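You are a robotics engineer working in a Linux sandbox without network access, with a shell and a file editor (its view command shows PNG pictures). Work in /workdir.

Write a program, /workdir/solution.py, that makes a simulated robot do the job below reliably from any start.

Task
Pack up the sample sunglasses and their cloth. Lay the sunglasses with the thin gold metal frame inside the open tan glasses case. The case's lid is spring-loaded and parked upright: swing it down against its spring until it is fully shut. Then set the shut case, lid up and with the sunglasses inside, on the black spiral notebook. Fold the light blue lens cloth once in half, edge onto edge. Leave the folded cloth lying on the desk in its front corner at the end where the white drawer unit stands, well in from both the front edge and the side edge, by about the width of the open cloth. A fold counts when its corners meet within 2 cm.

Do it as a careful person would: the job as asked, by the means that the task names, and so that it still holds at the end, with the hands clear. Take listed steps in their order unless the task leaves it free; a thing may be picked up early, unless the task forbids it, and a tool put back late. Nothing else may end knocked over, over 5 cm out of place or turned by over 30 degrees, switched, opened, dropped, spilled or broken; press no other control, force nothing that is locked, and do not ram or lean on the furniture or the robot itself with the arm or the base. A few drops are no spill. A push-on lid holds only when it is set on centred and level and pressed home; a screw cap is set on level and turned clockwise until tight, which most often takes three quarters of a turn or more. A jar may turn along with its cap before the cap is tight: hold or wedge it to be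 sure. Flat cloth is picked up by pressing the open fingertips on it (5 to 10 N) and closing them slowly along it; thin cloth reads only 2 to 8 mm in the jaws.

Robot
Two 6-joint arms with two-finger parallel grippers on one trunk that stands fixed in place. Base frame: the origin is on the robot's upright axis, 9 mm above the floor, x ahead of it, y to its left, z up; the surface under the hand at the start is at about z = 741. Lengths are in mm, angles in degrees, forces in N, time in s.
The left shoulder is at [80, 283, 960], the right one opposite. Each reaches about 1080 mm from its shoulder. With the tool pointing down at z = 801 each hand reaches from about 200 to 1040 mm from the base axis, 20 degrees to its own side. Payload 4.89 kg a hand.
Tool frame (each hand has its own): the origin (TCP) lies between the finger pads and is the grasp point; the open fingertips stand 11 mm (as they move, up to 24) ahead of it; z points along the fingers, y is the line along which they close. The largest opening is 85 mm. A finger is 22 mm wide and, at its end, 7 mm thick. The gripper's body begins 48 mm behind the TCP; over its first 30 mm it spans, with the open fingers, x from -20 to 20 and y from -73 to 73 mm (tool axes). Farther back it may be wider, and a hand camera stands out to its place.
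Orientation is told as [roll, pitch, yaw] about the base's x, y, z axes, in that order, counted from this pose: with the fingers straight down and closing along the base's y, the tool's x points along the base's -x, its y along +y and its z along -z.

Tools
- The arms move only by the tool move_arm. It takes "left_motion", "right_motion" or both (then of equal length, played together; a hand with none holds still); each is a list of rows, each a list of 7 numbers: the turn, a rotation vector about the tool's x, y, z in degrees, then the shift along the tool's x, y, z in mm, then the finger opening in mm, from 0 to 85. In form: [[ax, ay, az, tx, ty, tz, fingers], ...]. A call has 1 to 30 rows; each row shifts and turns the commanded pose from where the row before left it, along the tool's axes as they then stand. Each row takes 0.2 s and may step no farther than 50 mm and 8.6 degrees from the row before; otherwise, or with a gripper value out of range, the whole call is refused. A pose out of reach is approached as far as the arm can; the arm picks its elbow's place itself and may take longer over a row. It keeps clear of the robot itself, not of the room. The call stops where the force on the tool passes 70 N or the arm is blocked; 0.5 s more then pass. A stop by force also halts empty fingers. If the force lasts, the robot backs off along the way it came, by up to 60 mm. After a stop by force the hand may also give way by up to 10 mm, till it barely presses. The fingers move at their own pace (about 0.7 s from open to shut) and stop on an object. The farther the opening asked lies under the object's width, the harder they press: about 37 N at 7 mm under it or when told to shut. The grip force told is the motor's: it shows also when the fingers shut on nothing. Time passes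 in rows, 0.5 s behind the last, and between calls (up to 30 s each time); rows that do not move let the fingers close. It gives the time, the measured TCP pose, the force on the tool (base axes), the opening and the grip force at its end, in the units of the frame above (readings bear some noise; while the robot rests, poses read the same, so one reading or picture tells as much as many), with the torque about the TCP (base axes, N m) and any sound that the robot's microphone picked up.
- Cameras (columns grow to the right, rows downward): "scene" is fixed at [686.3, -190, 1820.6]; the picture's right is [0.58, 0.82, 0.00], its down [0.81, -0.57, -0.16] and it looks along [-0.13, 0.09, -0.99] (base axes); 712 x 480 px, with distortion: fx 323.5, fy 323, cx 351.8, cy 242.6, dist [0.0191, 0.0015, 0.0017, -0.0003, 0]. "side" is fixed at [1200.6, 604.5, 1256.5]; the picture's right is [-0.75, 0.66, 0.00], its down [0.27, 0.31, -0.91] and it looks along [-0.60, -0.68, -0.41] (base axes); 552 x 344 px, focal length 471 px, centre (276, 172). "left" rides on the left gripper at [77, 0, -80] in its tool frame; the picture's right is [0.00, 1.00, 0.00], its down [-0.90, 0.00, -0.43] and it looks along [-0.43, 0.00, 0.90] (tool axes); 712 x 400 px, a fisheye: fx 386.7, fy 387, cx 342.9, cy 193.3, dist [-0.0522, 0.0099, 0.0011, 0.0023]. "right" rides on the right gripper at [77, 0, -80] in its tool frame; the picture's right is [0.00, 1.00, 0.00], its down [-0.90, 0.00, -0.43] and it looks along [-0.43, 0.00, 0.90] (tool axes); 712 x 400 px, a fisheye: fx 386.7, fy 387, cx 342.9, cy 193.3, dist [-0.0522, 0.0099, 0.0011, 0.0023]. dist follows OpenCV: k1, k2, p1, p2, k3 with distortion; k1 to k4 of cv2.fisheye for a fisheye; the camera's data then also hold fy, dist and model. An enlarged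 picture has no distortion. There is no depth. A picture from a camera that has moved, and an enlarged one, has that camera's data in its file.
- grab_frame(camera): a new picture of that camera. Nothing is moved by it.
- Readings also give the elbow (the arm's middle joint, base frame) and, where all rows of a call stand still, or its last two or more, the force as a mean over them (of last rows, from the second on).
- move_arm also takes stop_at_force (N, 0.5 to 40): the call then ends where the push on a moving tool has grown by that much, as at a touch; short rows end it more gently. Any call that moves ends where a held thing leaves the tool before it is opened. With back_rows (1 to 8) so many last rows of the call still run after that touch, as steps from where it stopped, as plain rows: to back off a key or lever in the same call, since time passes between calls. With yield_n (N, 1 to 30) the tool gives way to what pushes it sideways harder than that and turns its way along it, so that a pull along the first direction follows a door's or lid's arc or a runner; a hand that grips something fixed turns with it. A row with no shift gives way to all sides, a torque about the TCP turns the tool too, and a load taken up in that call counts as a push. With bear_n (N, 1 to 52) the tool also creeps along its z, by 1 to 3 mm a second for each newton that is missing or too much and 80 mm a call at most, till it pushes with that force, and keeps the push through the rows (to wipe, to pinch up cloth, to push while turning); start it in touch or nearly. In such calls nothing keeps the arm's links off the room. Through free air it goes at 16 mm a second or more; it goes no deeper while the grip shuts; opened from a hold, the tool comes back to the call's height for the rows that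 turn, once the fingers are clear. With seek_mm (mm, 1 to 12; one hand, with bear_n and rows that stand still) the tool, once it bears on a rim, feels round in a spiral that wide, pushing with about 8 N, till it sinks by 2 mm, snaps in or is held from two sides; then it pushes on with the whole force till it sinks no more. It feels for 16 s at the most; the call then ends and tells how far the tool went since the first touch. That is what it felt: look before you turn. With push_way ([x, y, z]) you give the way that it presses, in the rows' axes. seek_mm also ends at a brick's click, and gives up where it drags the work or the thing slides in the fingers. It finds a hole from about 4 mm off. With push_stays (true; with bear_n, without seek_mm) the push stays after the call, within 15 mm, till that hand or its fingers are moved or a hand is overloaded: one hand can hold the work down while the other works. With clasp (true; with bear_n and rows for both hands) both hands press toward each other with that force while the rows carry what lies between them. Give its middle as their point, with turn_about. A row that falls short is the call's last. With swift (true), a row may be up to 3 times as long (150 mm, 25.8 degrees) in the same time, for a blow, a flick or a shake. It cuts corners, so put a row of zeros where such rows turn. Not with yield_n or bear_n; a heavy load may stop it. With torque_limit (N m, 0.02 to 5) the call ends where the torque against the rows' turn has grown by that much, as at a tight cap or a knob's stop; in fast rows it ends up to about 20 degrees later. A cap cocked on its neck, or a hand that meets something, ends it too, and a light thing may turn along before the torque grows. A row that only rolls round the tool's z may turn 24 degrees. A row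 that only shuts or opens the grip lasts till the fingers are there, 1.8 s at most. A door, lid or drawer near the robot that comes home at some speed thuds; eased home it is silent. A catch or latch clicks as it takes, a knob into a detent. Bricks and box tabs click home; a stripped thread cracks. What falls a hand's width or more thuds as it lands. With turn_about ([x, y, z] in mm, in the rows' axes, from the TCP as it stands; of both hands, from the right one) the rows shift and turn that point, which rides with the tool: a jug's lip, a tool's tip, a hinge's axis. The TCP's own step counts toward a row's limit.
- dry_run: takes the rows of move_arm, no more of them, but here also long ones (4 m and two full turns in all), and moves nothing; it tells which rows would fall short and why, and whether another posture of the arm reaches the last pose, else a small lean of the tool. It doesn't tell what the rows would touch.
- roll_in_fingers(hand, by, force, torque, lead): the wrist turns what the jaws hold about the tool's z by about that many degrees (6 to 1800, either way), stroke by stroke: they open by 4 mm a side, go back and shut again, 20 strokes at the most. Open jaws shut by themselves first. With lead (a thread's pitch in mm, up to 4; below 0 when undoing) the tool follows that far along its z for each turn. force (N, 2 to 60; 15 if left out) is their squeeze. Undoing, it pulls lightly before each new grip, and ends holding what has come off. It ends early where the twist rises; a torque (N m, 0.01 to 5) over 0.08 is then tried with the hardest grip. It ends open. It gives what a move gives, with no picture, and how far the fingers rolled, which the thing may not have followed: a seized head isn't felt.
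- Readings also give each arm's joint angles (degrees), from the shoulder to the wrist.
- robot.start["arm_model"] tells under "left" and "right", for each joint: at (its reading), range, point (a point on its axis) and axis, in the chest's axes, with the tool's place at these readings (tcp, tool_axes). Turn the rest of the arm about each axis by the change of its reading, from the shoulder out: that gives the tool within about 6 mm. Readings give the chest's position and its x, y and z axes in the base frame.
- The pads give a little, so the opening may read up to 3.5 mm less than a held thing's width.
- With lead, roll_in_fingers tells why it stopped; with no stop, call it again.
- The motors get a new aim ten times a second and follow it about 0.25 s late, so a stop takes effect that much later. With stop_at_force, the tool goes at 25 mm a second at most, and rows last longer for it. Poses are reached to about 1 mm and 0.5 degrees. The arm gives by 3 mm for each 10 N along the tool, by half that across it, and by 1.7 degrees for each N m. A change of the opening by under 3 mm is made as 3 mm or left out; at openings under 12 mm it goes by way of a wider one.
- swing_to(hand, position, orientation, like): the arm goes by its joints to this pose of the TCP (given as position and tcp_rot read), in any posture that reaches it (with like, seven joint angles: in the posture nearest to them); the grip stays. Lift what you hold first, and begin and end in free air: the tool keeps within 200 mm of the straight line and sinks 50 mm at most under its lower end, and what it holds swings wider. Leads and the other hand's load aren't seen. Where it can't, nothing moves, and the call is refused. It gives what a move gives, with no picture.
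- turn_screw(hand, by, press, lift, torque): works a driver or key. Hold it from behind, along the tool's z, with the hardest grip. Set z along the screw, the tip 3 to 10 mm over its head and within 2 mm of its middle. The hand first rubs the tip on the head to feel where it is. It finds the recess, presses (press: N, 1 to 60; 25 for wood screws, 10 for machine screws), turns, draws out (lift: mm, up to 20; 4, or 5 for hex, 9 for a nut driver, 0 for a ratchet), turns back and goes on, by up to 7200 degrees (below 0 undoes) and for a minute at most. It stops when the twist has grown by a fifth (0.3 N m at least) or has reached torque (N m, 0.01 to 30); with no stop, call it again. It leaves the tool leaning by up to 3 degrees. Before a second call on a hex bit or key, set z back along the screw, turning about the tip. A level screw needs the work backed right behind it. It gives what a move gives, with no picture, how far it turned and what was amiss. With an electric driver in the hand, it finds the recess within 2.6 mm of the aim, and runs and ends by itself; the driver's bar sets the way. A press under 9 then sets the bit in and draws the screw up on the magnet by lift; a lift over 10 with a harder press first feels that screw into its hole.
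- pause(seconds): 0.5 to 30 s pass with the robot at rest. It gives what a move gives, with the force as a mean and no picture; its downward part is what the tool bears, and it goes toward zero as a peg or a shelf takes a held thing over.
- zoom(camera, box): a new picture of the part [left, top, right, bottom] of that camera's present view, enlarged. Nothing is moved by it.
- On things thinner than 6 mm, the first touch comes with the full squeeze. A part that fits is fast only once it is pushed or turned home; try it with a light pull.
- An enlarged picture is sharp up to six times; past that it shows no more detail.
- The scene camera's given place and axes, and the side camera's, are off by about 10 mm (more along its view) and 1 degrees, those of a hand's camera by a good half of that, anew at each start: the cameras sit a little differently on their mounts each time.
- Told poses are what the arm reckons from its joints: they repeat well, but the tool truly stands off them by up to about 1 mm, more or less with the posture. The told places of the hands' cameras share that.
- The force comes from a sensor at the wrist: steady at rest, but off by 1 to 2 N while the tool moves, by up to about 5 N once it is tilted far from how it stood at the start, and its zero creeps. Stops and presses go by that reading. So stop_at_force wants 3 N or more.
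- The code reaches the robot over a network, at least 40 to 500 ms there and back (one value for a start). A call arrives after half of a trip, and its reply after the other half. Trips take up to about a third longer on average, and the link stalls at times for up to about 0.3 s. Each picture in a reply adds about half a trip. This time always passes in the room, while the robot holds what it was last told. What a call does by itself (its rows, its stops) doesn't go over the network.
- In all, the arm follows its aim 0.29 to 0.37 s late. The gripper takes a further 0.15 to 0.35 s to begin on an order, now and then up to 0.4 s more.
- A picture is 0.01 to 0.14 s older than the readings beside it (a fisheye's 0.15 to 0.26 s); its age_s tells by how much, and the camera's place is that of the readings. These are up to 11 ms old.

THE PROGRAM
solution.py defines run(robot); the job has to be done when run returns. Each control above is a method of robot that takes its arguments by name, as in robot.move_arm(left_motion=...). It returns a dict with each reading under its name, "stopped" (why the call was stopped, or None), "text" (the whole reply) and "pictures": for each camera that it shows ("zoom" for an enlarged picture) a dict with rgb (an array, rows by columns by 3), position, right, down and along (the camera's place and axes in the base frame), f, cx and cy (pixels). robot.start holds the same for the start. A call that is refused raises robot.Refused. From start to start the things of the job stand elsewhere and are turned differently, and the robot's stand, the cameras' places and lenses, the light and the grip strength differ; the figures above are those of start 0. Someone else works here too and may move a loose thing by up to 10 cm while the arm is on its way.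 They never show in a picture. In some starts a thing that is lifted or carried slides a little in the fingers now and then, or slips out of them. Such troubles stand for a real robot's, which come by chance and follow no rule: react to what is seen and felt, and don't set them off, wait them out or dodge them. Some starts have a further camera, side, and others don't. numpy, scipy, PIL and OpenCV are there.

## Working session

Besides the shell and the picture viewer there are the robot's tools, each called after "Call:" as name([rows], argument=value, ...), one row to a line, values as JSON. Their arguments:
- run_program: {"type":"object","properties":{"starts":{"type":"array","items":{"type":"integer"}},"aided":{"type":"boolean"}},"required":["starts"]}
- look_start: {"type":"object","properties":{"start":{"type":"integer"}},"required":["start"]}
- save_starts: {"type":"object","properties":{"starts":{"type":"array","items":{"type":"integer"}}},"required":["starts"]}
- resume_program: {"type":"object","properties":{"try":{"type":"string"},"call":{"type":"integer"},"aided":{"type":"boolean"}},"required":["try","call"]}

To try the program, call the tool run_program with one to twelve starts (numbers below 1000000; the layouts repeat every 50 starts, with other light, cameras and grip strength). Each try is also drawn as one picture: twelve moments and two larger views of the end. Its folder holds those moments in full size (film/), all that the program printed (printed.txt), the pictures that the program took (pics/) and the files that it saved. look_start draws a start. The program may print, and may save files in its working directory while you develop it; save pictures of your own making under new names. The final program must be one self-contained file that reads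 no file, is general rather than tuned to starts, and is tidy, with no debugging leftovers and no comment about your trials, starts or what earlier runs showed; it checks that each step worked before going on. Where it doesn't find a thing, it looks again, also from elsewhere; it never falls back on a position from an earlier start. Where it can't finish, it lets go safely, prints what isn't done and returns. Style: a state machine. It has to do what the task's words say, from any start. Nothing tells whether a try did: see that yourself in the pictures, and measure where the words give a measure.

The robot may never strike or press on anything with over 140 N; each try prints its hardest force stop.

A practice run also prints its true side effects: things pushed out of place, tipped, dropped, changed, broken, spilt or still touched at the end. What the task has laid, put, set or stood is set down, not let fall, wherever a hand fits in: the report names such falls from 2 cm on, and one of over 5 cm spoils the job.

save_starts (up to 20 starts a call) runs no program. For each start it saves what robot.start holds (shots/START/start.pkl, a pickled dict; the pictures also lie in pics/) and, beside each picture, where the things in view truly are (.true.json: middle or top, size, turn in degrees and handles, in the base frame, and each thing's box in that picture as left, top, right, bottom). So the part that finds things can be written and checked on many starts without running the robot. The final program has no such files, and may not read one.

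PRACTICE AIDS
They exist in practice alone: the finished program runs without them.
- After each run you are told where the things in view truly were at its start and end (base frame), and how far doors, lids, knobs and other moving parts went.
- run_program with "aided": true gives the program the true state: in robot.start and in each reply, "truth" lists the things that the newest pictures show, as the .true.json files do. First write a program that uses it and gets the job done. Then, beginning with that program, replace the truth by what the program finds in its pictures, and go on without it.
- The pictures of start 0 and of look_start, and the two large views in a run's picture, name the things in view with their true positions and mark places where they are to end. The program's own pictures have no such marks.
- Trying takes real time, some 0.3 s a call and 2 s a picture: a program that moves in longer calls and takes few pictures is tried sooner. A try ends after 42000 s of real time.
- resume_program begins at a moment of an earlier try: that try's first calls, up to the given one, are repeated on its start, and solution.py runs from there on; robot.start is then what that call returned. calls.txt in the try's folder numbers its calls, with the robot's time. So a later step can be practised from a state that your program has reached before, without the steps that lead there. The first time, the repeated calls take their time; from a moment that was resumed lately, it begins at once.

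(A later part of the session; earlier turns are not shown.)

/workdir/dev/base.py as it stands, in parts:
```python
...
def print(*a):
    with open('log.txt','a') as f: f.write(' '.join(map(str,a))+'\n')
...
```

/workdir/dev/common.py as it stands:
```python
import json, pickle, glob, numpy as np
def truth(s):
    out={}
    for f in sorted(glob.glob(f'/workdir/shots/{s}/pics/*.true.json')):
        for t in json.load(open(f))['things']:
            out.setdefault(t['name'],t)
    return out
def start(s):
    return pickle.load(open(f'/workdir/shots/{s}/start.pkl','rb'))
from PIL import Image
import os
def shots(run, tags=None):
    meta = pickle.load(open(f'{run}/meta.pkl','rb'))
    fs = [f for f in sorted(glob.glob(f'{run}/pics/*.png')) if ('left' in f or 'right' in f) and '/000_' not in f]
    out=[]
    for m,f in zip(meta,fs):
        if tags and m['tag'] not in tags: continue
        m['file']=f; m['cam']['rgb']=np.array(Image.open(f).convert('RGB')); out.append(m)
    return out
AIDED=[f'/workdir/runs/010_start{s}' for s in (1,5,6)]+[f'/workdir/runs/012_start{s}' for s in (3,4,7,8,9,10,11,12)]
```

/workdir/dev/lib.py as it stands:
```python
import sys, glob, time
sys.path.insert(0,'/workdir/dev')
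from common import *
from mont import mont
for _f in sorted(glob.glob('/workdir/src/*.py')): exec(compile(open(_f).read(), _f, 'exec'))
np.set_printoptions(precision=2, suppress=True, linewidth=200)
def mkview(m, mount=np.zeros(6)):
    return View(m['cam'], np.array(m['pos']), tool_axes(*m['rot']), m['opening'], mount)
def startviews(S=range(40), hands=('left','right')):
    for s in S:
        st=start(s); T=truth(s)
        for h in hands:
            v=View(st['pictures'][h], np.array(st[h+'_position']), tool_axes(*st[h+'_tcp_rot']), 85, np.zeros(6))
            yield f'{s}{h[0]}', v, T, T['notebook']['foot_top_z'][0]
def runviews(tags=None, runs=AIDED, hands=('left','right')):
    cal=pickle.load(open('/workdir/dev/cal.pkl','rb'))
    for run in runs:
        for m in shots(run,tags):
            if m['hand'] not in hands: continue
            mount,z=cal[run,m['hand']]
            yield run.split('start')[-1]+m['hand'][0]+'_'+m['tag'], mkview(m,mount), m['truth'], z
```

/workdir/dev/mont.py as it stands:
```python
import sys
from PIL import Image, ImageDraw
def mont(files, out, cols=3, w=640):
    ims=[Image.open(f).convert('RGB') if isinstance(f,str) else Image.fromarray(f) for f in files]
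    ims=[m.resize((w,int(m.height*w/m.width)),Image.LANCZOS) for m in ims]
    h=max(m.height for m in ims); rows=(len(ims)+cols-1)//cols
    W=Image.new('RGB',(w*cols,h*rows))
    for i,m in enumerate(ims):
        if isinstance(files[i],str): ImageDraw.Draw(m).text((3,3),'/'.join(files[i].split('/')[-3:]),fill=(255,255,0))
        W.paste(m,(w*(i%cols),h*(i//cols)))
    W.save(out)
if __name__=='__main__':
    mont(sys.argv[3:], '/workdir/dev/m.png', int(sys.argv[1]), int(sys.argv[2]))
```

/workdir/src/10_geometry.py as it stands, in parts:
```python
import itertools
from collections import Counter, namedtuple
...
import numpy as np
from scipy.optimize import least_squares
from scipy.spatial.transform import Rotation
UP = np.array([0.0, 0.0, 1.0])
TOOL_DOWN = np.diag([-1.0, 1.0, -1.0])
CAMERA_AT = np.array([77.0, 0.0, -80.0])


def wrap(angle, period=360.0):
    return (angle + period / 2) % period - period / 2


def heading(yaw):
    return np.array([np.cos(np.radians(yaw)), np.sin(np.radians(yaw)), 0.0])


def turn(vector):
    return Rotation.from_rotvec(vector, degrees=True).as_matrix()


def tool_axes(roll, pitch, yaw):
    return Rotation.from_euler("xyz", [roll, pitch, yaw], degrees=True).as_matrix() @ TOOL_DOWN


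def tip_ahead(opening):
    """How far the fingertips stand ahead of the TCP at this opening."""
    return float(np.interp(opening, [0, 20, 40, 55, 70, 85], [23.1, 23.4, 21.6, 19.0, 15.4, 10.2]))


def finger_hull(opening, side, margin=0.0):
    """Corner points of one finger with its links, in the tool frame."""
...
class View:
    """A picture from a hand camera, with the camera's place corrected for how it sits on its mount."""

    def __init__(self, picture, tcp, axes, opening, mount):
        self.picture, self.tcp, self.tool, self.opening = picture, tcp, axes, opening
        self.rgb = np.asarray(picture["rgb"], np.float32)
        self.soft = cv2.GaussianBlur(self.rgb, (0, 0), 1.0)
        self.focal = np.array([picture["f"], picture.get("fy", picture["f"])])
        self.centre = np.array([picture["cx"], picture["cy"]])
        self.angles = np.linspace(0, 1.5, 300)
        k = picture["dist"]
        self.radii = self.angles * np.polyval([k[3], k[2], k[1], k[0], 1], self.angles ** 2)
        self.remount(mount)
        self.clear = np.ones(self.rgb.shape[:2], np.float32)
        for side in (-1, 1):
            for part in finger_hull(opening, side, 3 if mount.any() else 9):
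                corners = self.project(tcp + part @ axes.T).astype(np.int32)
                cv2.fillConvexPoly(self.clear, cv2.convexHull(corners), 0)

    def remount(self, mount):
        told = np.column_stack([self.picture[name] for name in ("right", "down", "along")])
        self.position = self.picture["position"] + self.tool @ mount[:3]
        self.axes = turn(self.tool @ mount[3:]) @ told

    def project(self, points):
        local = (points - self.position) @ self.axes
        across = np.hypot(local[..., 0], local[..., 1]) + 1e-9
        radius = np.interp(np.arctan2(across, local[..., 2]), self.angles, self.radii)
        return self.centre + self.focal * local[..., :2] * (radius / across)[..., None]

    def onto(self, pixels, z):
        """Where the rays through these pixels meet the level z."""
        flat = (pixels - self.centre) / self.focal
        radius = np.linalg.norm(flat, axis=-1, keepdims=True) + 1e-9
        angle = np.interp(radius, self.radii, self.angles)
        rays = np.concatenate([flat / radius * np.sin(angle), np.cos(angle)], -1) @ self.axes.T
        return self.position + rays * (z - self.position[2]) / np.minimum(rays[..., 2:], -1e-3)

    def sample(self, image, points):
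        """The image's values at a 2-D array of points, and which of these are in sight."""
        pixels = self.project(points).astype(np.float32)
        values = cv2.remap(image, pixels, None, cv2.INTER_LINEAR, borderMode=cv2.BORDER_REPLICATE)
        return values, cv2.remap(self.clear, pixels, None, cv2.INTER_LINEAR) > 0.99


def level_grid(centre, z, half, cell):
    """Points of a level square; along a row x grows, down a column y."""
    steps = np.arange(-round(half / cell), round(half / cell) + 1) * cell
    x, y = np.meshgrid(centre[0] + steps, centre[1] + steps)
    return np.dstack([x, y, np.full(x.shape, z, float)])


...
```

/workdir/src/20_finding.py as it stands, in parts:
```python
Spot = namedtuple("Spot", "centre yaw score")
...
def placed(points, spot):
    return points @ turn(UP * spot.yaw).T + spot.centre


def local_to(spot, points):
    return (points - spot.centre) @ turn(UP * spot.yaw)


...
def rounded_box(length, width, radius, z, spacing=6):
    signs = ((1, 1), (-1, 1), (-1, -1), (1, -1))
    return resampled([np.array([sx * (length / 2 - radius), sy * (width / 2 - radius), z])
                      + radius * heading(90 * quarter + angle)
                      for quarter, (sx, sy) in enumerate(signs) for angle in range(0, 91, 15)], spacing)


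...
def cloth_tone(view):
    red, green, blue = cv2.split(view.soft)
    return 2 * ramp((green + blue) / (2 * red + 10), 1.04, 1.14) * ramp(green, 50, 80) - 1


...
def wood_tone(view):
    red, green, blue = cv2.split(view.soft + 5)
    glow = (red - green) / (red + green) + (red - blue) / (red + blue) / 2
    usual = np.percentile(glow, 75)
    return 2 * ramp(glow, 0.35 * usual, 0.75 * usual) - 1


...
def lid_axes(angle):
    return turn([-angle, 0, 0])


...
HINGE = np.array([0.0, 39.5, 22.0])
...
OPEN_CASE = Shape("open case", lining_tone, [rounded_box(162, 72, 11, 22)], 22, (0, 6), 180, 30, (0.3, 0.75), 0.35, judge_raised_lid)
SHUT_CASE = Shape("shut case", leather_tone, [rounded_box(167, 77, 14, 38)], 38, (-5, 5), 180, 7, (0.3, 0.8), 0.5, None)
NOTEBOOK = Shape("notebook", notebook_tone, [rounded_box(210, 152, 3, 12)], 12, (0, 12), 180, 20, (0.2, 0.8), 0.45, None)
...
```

View /workdir/dev/m.png

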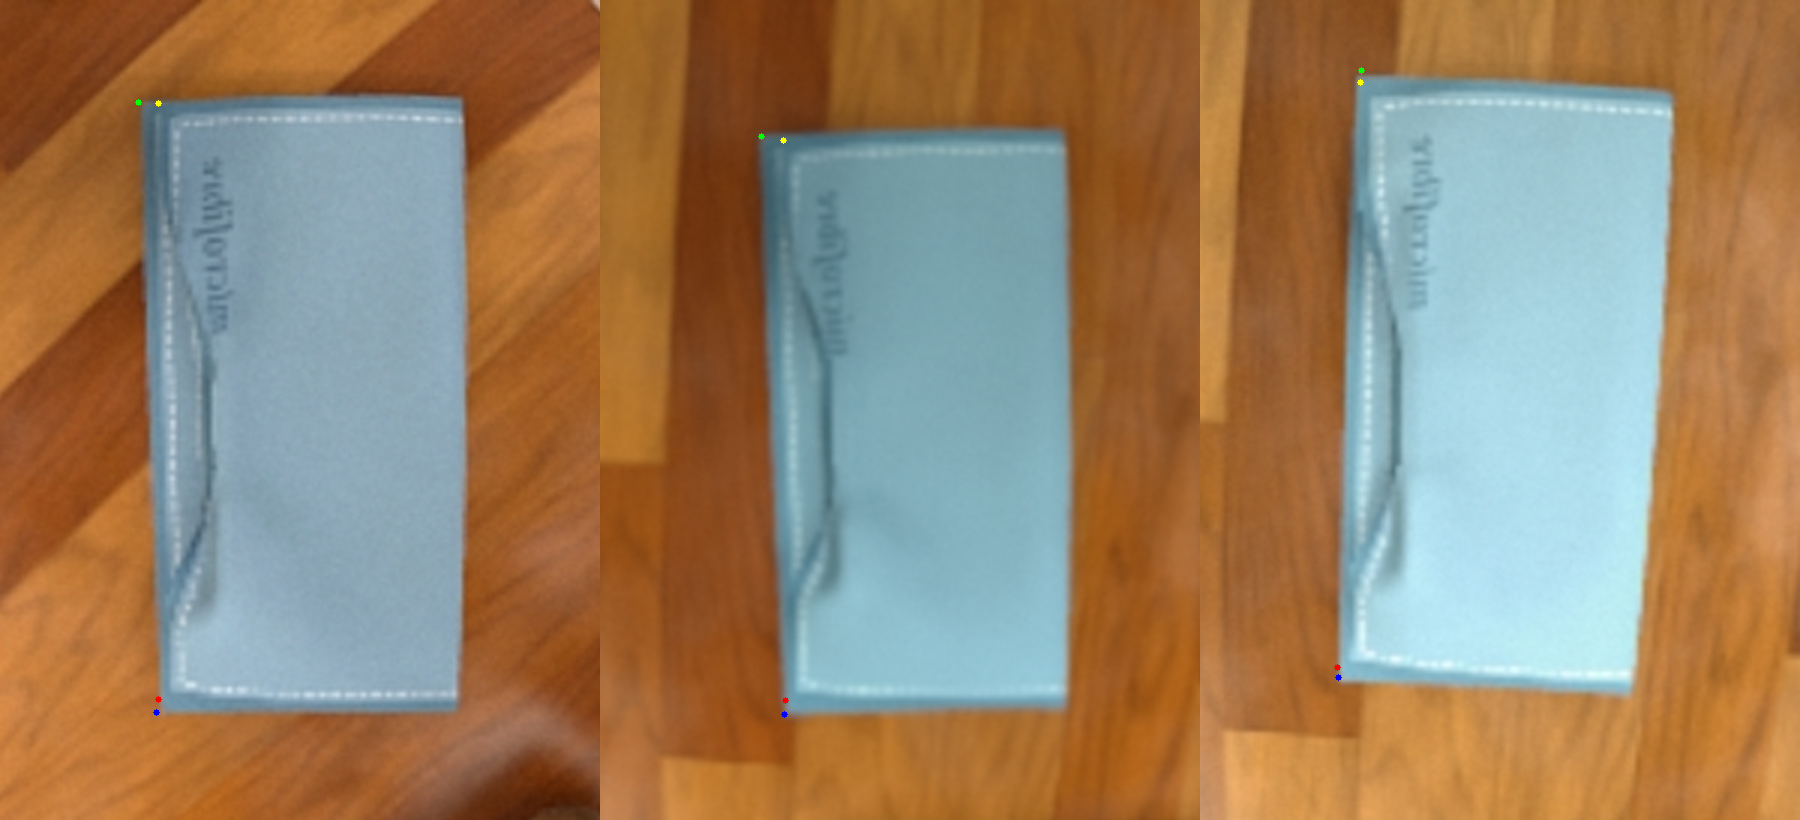

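```bash
cd /workdir && python3 - <<'EOF'
p='/workdir/src/10_geometry.py'; s=open(p).read()
s=s.replace('''def tool_axes(roll, pitch, yaw):
    return Rotation.from_euler("xyz", [roll, pitch, yaw], degrees=True).as_matrix() @ TOOL_DOWN
''','''# A pose is [x, y, z, roll, pitch, yaw] of a TCP; its yaw is not wrapped, so it tells how the wrist is wound.

def tool_axes(angles):
    return Rotation.from_euler("xyz", angles, degrees=True).as_matrix() @ TOOL_DOWN


def pose_with(point, angles, in_tool=(0, 0, 0)):
    """The pose that brings a point of the tool to a point of the room."""
    return np.array([*(point - tool_axes(angles) @ in_tool), *angles], float)


def shifted(pose, by):
    return pose + [*by, 0, 0, 0]


def backed(pose, distance):
    return shifted(pose, -distance * tool_axes(pose[3:])[:, 2])


def at_height(pose, z):
    return shifted(pose, UP * (z - pose[2]))


def from_tool(pose, points):
    return points @ tool_axes(pose[3:]).T + pose[:3]


def into_tool(pose, points):
    return (points - pose[:3]) @ tool_axes(pose[3:])


def between(start, end, step, swing):
    """Poses along a straight move, no more than step mm and swing degrees apart."""
    change = end - start
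    count = max(1, np.ceil(np.linalg.norm(change[:3]) / step), np.ceil(np.linalg.norm(change[3:]) / swing))
    return list(np.linspace(start, end, int(count) + 1)[1:])


def eye_pose(point, distance, yaw=0.0, slant=0.0):
    """The pose from which a hand's camera has a point in the free middle of its picture."""
    return pose_with(point, (0, 17 - slant, yaw), CAMERA_AT + distance * CAMERA_AIM)
''')
s=s.replace('''CAMERA_AT = np.array([77.0, 0.0, -80.0])
''','''CAMERA_AT = np.array([77.0, 0.0, -80.0])
CAMERA_AIM = np.array([-0.292, 0.0, 0.956])
''')
s=s.replace('''    def __init__(self, picture, tcp, axes, opening, mount):
        self.picture, self.tcp, self.tool, self.opening = picture, tcp, axes, opening
''','''    def __init__(self, picture, pose, opening, mount):
        self.picture, self.pose = picture, pose
''')
s=s.replace('''                corners = self.project(tcp + part @ axes.T).astype(np.int32)
                cv2.fillConvexPoly(self.clear, cv2.convexHull(corners), 0)
''','''                self.hide(part)

    def hide(self, in_tool):
        """Leaves out what a body that rides with the tool covers."""
        corners = self.project(from_tool(self.pose, in_tool)).astype(np.int32)
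        self.clear = cv2.fillConvexPoly(self.clear.copy(), cv2.convexHull(corners), 0)

    def as_from(self, pose):
        """This view as if taken at another pose, for measuring what rides with the tool."""
        view = copy.copy(self)
        view.pose, view.position = pose, from_tool(pose, into_tool(self.pose, self.position))
        view.axes = tool_axes(pose[3:]) @ tool_axes(self.pose[3:]).T @ self.axes
        return view
''')
s=s.replace('''        self.position = self.picture["position"] + self.tool @ mount[:3]
        self.axes = turn(self.tool @ mount[3:]) @ told''','''        tool = tool_axes(self.pose[3:])
        self.position = self.picture["position"] + tool @ mount[:3]
        self.axes = turn(tool @ mount[3:]) @ told''')
s=s.replace('import itertools','import copy\nimport itertools')
open(p,'w').write(s)
p='/workdir/dev/lib.py'; s=open(p).read()
s=s.replace("View(m['cam'], np.array(m['pos']), tool_axes(*m['rot']), m['opening'], mount)","View(m['cam'], np.array([*m['pos'],*m['rot']]), m['opening'], mount)")
s=s.replace("np.array(st[h+'_position']), tool_axes(*st[h+'_tcp_rot'])","np.array([*st[h+'_position'],*st[h+'_tcp_rot']])")
open(p,'w').write(s)
p='/workdir/src/20_finding.py'; s=open(p).read()
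s=s.replace('180, 7, (0.3, 0.8), 0.5,','180, 7, (0.3, 0.8), 0.65,')
s+='''

def find_desk_corner(view, z):
    """The desk's front corner at the drawer unit's end; its x runs along the side edge, its y along the front edge."""
    tone = wood_tone(view).astype(np.float32)
    middle = view.onto(view.centre, z)
    grid = level_grid((0, 0), 0, 450, 3)
    fits = []
    for yaw in np.arange(-20, 20.1, 0.5):
        plan, seen = view.sample(tone, placed(grid, Spot(middle, yaw, 0)))
        lines = []
        for wood, known in ((plan, seen), (plan.T, seen.T)):
            rises = sum(np.maximum(np.roll(wood, -gap, 1) - np.roll(wood, gap, 1), 0)
                        * np.roll(known, -gap, 1) * np.roll(known, gap, 1) for gap in (1, 4)).sum(0)[4:-4]
            lines.append((rises.max(), grid[0, 4 + rises.argmax(), 0]))
        (front, x), (side, y) = lines
        fits.append(Spot(placed(np.array([x, y, 0]), Spot(middle, yaw, 0)), yaw, np.sqrt(front * side)))
    corner = max(fits, key=lambda fit: fit.score)
    return corner if corner.score > 100 else None


def cloth_points(view, near):
    """The points of the desk that the cloth covers in this view, whatever its shape; None if it isn't seen whole."""
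    grid = level_grid(near, near[2] + 1, 320, 1.0)
    plan, seen = view.sample(cloth_tone(view).astype(np.float32), grid)
    blue = cv2.morphologyEx(((plan > 0) & seen).astype(np.uint8), cv2.MORPH_CLOSE, np.ones((5, 5)))
    wood, _ = view.sample(wood_tone(view).astype(np.float32), grid)
    count, labels, sizes, _ = cv2.connectedComponentsWithStats(cv2.morphologyEx(blue, cv2.MORPH_OPEN, np.ones((3, 3))))
    for label in sorted(range(1, count), key=lambda label: -sizes[label, cv2.CC_STAT_AREA]):
        patch = labels == label
        around = cv2.dilate(patch.astype(np.uint8), np.ones((13, 13))).astype(bool) & ~patch
        if 4000 < patch.sum() < 28000 and seen[around].all() and np.mean(wood[around] > 0) > 0.3:
            return grid[patch] - UP
    return None
'''
open(p,'w').write(s)
EOF
cat > src/30_motion.py <<'EOF'
class Stuck(Exception):
    """The job cannot go on."""


class Hand:
    """One arm with its gripper and camera."""

    def __init__(self, robot, name):
        self.robot, self.name = robot, name
        self.mount = np.zeros(6)
        self.pose = np.zeros(6)
        self.read(robot.start)
        self.asked = min(85.0, self.opening)

    def read(self, reply, yaw=0.0):
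        self.pose = np.array([*reply[f"{self.name}_position"], *reply[f"{self.name}_tcp_rot"]], float)
        self.pose[5] = yaw + wrap(self.pose[5] - yaw)
        self.opening = reply[f"{self.name}_opening"]
        self.squeeze = reply[f"{self.name}_finger_force"]

    def steps(self, way, step, swing=7):
        poses = [self.pose]
        for pose in way:
            poses += between(poses[-1], pose, step, swing)
        return poses

    def rows(self, poses):
        return [[*map(float, Rotation.from_matrix(tool_axes(a[3:]).T @ tool_axes(b[3:])).as_rotvec(degrees=True)),
                 *map(float, into_tool(a, b[:3])), self.asked] for a, b in zip(poses, poses[1:])]

    def send(self, rows, yaw, **options):
        reply = self.robot.move_arm(**{f"{self.name}_motion": rows}, **options)
        self.read(reply, yaw)
        return not reply["stopped"]

    def reaches(self, *way):
        poses = self.steps(way, 250, 45)
        reply = self.robot.dry_run(**{f"{self.name}_motion": self.rows(poses)[:30]})
        return "fall short" not in reply["text"]

    def move(self, *way, step=40, opening=None, rest=0, **options):
        """Goes through these poses; False if something stopped it."""
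        self.asked = self.asked if opening is None else float(opening)
        poses = self.steps(way, step) + [way[-1]] * rest
        legs = (poses[first:first + 31] for first in range(0, len(poses) - 1, 30))
        return all(self.send(self.rows(leg), (leg[0][5] + leg[-1][5]) / 2, **options) for leg in legs)

    def feel(self, *way, force=3, step=2):
        """Creeps through these poses; True if it touched something on the way."""
        return not self.move(*way, step=step, stop_at_force=force)

    def grip(self, *openings, **options):
        self.asked = float(openings[-1])
        rows = [[0.0] * 6 + [float(opening)] for opening in openings + openings[-1:] * 3]
        self.send(rows, self.pose[5], **options)

    def is_at(self, pose):
        return np.linalg.norm(self.pose[:3] - pose[:3]) < 4 and np.abs(self.pose[3:] - pose[3:]).max() < 3

    def holds(self, width):
        return self.squeeze > 5 and width[0] < self.opening < width[1]

    def look(self):
        picture = self.robot.grab_frame(camera=self.name)["pictures"][self.name]
        return View(picture, self.pose, self.opening, self.mount)
EOF
cat > src/40_planning.py <<'EOF'
GLASSES_BODY = np.vstack([rounded_box(141, 36, 10, z, 15) for z in (0, 23)])
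GLASSES_OPENING, GLASSES_RELEASE = 54, 44
CASE_FLOOR, CASE_RIM, CASE_TOP, NOTEBOOK_TOP = 3, 22, 44, 13

Scene = namedtuple("Scene", "case lid notebook")


def hand_body(opening):
    """Points over the outside of the gripper and its camera, in the tool frame."""
    tip, half = tip_ahead(opening), opening / 2
    sections = [(tip, 11, half + 7), (tip - 19, 11, half + 11), (tip - 38, 14, half + 22), (-35, 18, half + 28),
                (-55, 20, half + 33), (-78, 20, min(half + 38, 73)), (-100, 40, 60), (-130, 45, 45)]
    fingers = [(sx * x, sy * y, z) for z, x, y in sections for sx in (-1, 1)
               for sy in ((-1, 1) if z > -48 else (-1, -0.6, -0.2, 0.2, 0.6, 1))]
    return np.array(fingers + list(itertools.product((50, 78, 105), (-22, 0, 22), (-72, -105))))


def lowest_tip(pose, opening):
    return min(from_tool(pose, finger_hull(opening, side)[0])[:, 2].min() for side in (-1, 1))


def box_gap(points, low, high):
    outside = np.maximum(np.subtract(low, points), np.subtract(points, high))
    return (np.linalg.norm(np.maximum(outside, 0), axis=1) + np.minimum(outside.max(1), 0)).min()


def lid_gap(points, scene):
    shut = (local_to(scene.case, points) - HINGE) @ lid_axes(scene.lid) + HINGE
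    return box_gap(shut, (-84, -39, CASE_RIM), (84, 39, CASE_TOP))


def low_gap(points, scene):
    return min(box_gap(local_to(scene.case, points), (-84, -39, -30), (84, 39, CASE_RIM)),
               box_gap(local_to(scene.notebook, points), (-105, -78, -30), (105, 78, NOTEBOOK_TOP)))


def glasses_grasp(glasses, style):
    """The pose that takes the sunglasses across one lens, with the fingertips just off their support."""
    yaw, roll, pitch, lens = style
    yaw += wrap(glasses.yaw - yaw, 180)
    pose = pose_with(glasses.centre + UP * 16 + heading(yaw) * 29 * lens, (roll, pitch, yaw), (0, 0, 12))
    return backed(pose, glasses.centre[2] + (2.5 if roll or pitch else 5) - lowest_tip(pose, 35))


def laying_poses(grasp, glasses, case):
    """Poses that put the held sunglasses on the case's floor with the hand leaning away from the lid."""
    middle = into_tool(grasp, glasses.centre + UP * 16)
    askew = wrap(glasses.yaw - grasp[5], 180)
    poses = []
    for flip, away in ((180, -1), (0, 1)):
        roll = away * np.clip(away * grasp[3], 10, 13)
        if abs(roll - grasp[3]) < 12:
            angles = (roll, grasp[4], wrap(case.yaw + flip - askew))
            poses.append(pose_with(case.centre + UP * (CASE_FLOOR + 16), angles, middle))
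    return sorted(poses, key=lambda pose: abs(pose[5]))


def approach(pose, height):
    """The way down to a pose: upright at first, then along the fingers."""
    near = backed(pose, 40)
    return [shifted(near, UP * (height - 40)), near, pose]


def grasp_styles(glasses, scene):
    """The ways to take the sunglasses, the roomiest and most upright first."""
    body, costs = hand_body(GLASSES_OPENING), {}
    yaws = wrap(glasses.yaw), wrap(glasses.yaw + 180)
    for style in itertools.product(yaws, (0, -10, -16, -22, 10, 16, 22), (0, -12, 12), (-1, 1)):
        yaw, roll, pitch, lens = style
        grasp = glasses_grasp(glasses, style)
        layings = laying_poses(grasp, glasses, scene.case)
        if layings:
            swept = np.vstack([from_tool(pose, body) for pose in approach(grasp, 70) + [backed(grasp, 20)]])
            cramped = max(0, 14 - lid_gap(swept, scene)) + max(0, 3 - low_gap(swept, scene)) / 2
            wound = max(abs(yaw), abs(layings[0][5]))
            costs[style] = cramped + (roll / 8) ** 2 + (pitch / 8) ** 2 + 0.7 * lens + (wound / 90) ** 2
    return sorted(costs, key=costs.get)


def carrying_way(start, end, load, scene):
    """A way between two poses that keeps the load low, and rises only where it has to pass the lid."""
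    body = np.vstack([hand_body(35), load])
    front = -heading(scene.case.yaw + 90)
    middle = load.mean(0)
    ends = [np.append(from_tool(pose, middle), pose[3:]) for pose in (start, end)]
    turned = np.append(ends[0][:3], end[3:])
    detours = [[], [turned]] + [[*first, shifted(ends[1], front * 60 + heading(scene.case.yaw) * aside)]
                                for first in ([], [turned]) for aside in (0, -170, 170)]
    ways = []
    for detour in detours:
        stops = [ends[0], *detour, ends[1]]
        poses = [start] + [pose_with(stop[:3], stop[3:], middle)
                           for a, b in zip(stops, stops[1:]) for stop in between(a, b, 15, 6)]
        rises = [next(rise for rise in itertools.count(0, 10) if lid_gap(from_tool(pose, body) + UP * rise, scene) > 3)
                 for pose in poses]
        rises = maximum_filter1d([rise and rise + 10 for rise in rises], 5)
        way = [shifted(pose, UP * rise) for pose, rise in zip(poses, rises)] + [end]
        ways.append((len(poses) + rises.sum() / 25, len(ways), way))
    return [way for _, _, way in sorted(ways)]


def lid_contact(case, angle):
    """The point on the lid's top edge that the fingertips bear on, with the lid at this angle."""
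    crest = np.array([0, -70, 13]) @ lid_axes(angle).T + HINGE + UP * 8
    return placed(crest, case)
EOF
sed -i 's/^from scipy.optimize/from scipy.ndimage import maximum_filter1d\nfrom scipy.optimize/' src/10_geometry.py
cd dev && cat > t10.py <<'EOF'
from lib import *
def ok(pose):
    w=from_tool(pose,np.array([0,0,-242.]))[:2]-[60,420]; r=np.linalg.norm(w)
    j1=-(np.degrees(np.arctan2(w[1],w[0]))+np.degrees(np.arcsin(min(1,135/r))))
    return r>288 and abs(pose[5]+j1)<172
for s in range(40):
    T=truth(s); z=T['notebook']['foot_top_z'][0]
    sp=lambda n,d=0: Spot(np.array([*T[n]['centre'][:2],z]),T[n]['yaw']+d,1)
    g=sp('gold sunglasses'); sc=Scene(sp('tan glasses case'),100,sp('notebook',90)); t=time.time()
    for i,st in enumerate(grasp_styles(g,sc)):
        gp=glasses_grasp(g,st); L=[p for p in laying_poses(gp,g,sc.case) if ok(p)]
        if ok(gp) and L: break
    else: print(s,'NONE'); continue
    b=from_tool(gp,hand_body(54))
    W=carrying_way(shifted(gp,UP*36),backed(L[0],36),into_tool(gp,placed(GLASSES_BODY,g)),sc)
    W2=[w for w in W if all(map(ok,w))]
    print(s,i,np.array(st),'lid %.0f low %.0f'%(lid_gap(b,sc),low_gap(b,sc)),'lay',L[0][3:],'gap %.0f'%lid_gap(from_tool(L[0],hand_body(44)),sc),'way',len(W2),W2 and (len(W2[0]),round(max(p[2] for p in W2[0])-z)),'%.1fs'%(time.time()-t))
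EOF
python3 t10.py
```

```text
0 0 [-22.   0.  12.   1.] lid 17 low 35 lay [-10.  12.  15.] gap 7 way 8 (11, 144) 0.1s
1 3 [-69. -10.   0.  -1.] lid 149 low 89 lay [-10.   0.  52.] gap 7 way 3 (23, 67) 0.0s
2 0 [-69.   0.   0.  -1.] lid 197 low 135 lay [-10.   0.  45.] gap 7 way 8 (22, 65) 0.0s
3 0 [58.  0.  0. -1.] lid 176 low 106 lay [-10.   0.  39.] gap 7 way 4 (17, 65) 0.0s
4 0 [-48.   0.   0.  -1.] lid 203 low 142 lay [-10.   0.  35.] gap 7 way 8 (16, 65) 0.0s
5 0 [-19.   0.   0.  -1.] lid 128 low 65 lay [-10.   0.  50.] gap 7 way 4 (14, 65) 0.0s
6 0 [-66.   0.   0.  -1.] lid 195 low 155 lay [-10.   0.  75.] gap 7 way 7 (26, 65) 0.1s
7 0 [29.  0.  0. -1.] lid 190 low 117 lay [-10.   0.  43.] gap 7 way 8 (16, 65) 0.0s
8 0 [-30.   0.   0.  -1.] lid 301 low 234 lay [-10.   0.  58.] gap 7 way 7 (23, 65) 0.0s
9 7 [-106.  -10.    0.   -1.] lid 189 low 123 lay [-10.   0.  49.] gap 7 way 3 (28, 67) 0.1s
10 0 [-12.   0.   0.  -1.] lid 182 low 109 lay [-10.   0.  13.] gap 7 way 6 (15, 65) 0.0s
11 1 [-10.   0.   0.   1.] lid 175 low 110 lay [-10.   0.  77.] gap 7 way 4 (17, 65) 0.0s
12 4 [-89. -10.   0.  -1.] lid 166 low 131 lay [-10.   0.  51.] gap 7 way 0 [] 0.0s
13 0 [21.  0.  0. -1.] lid 144 low 99 lay [-10.   0.  52.] gap 7 way 8 (14, 65) 0.0s
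14 0 [38.  0.  0. -1.] lid 191 low 74 lay [-10.   0.  46.] gap 7 way 6 (32, 145) 0.1s
15 0 [38.  0.  0. -1.] lid 144 low 74 lay [-10.   0.  55.] gap 7 way 8 (13, 65) 0.0s
16 0 [-58.   0.   0.  -1.] lid 134 low 150 lay [-10.   0.  30.] gap 7 way 7 (30, 65) 0.1s
17 0 [-8.  0.  0. -1.] lid 234 low 162 lay [-10.   0.  26.] gap 7 way 6 (18, 65) 0.0s
18 0 [75.  0.  0. -1.] lid 158 low 106 lay [-10.   0.  32.] gap 7 way 4 (16, 65) 0.0s
19 0 [-73.   0.   0.  -1.] lid 52 low 42 lay [-10.   0.  22.] gap 7 way 8 (30, 65) 0.1s
20 0 [ 2.  0.  0. -1.] lid 22 low 22 lay [-10.   0.  22.] gap 7 way 6 (14, 145) 0.1s
21 1 [12.  0.  0.  1.] lid 148 low 78 lay [-10.   0.  23.] gap 7 way 6 (15, 65) 0.0s
22 0 [85.  0.  0. -1.] lid 125 low 75 lay [-10.   0.  44.] gap 7 way 4 (14, 65) 0.0s
23 0 [ 1.  0.  0. -1.] lid 180 low 108 lay [-10.   0.  15.] gap 7 way 6 (15, 65) 0.0s
24 0 [-70.   0.   0.  -1.] lid 91 low 74 lay [-10.   0.  39.] gap 7 way 6 (26, 134) 0.1s
25 0 [ 1.  0.  0. -1.] lid 22 low 12 lay [  10.    0. -162.] gap 7 way 0 [] 0.1s
26 0 [84.  0.  0. -1.] lid 289 low 13 lay [-10.   0.  60.] gap 7 way 8 (30, 65) 0.1s
27 0 [15.  0.  0. -1.] lid 205 low 132 lay [-10.   0.  42.] gap 7 way 8 (16, 65) 0.0s
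28 1 [-50.   0.   0.   1.] lid 190 low 124 lay [-10.   0.  69.] gap 7 way 4 (22, 65) 0.0s
29 1 [97.  0.  0. -1.] lid 114 low 61 lay [-10.   0.  55.] gap 7 way 4 (15, 65) 0.0s
30 1 [109.   0.   0.  -1.] lid 92 low 77 lay [-10.   0.  32.] gap 7 way 2 (15, 65) 0.0s
31 0 [40.  0.  0. -1.] lid 199 low 125 lay [-10.   0.  13.] gap 7 way 6 (18, 65) 0.0s
32 0 [22.  0.  0. -1.] lid 265 low 190 lay [-10.   0.  45.] gap 7 way 3 (20, 65) 0.0s
33 0 [-80.   0.   0.  -1.] lid 113 low 70 lay [-10.   0.  77.] gap 7 way 4 (29, 65) 0.1s
34 1 [-121.    0.    0.   -1.] lid 73 low 78 lay [-10.   0.  43.] gap 7 way 3 (35, 65) 0.1s
35 0 [-43.   0.   0.  -1.] lid 129 low 66 lay [-10.   0.  52.] gap 7 way 4 (18, 65) 0.0s
36 0 [83.  0.  0. -1.] lid 55 low 85 lay [-10.   0.  21.] gap 7 way 6 (14, 145) 0.1s
37 0 [-6.  0.  0. -1.] lid 146 low 76 lay [-10.   0.  16.] gap 7 way 8 (12, 65) 0.0s
38 0 [75.  0.  0. -1.] lid 95 low 47 lay [-10.   0.  50.] gap 7 way 8 (13, 65) 0.0s
39 0 [-17.   0.   0.  -1.] lid 167 low 105 lay [-10.   0.  63.] gap 7 way 4 (16, 65) 0.0s
```

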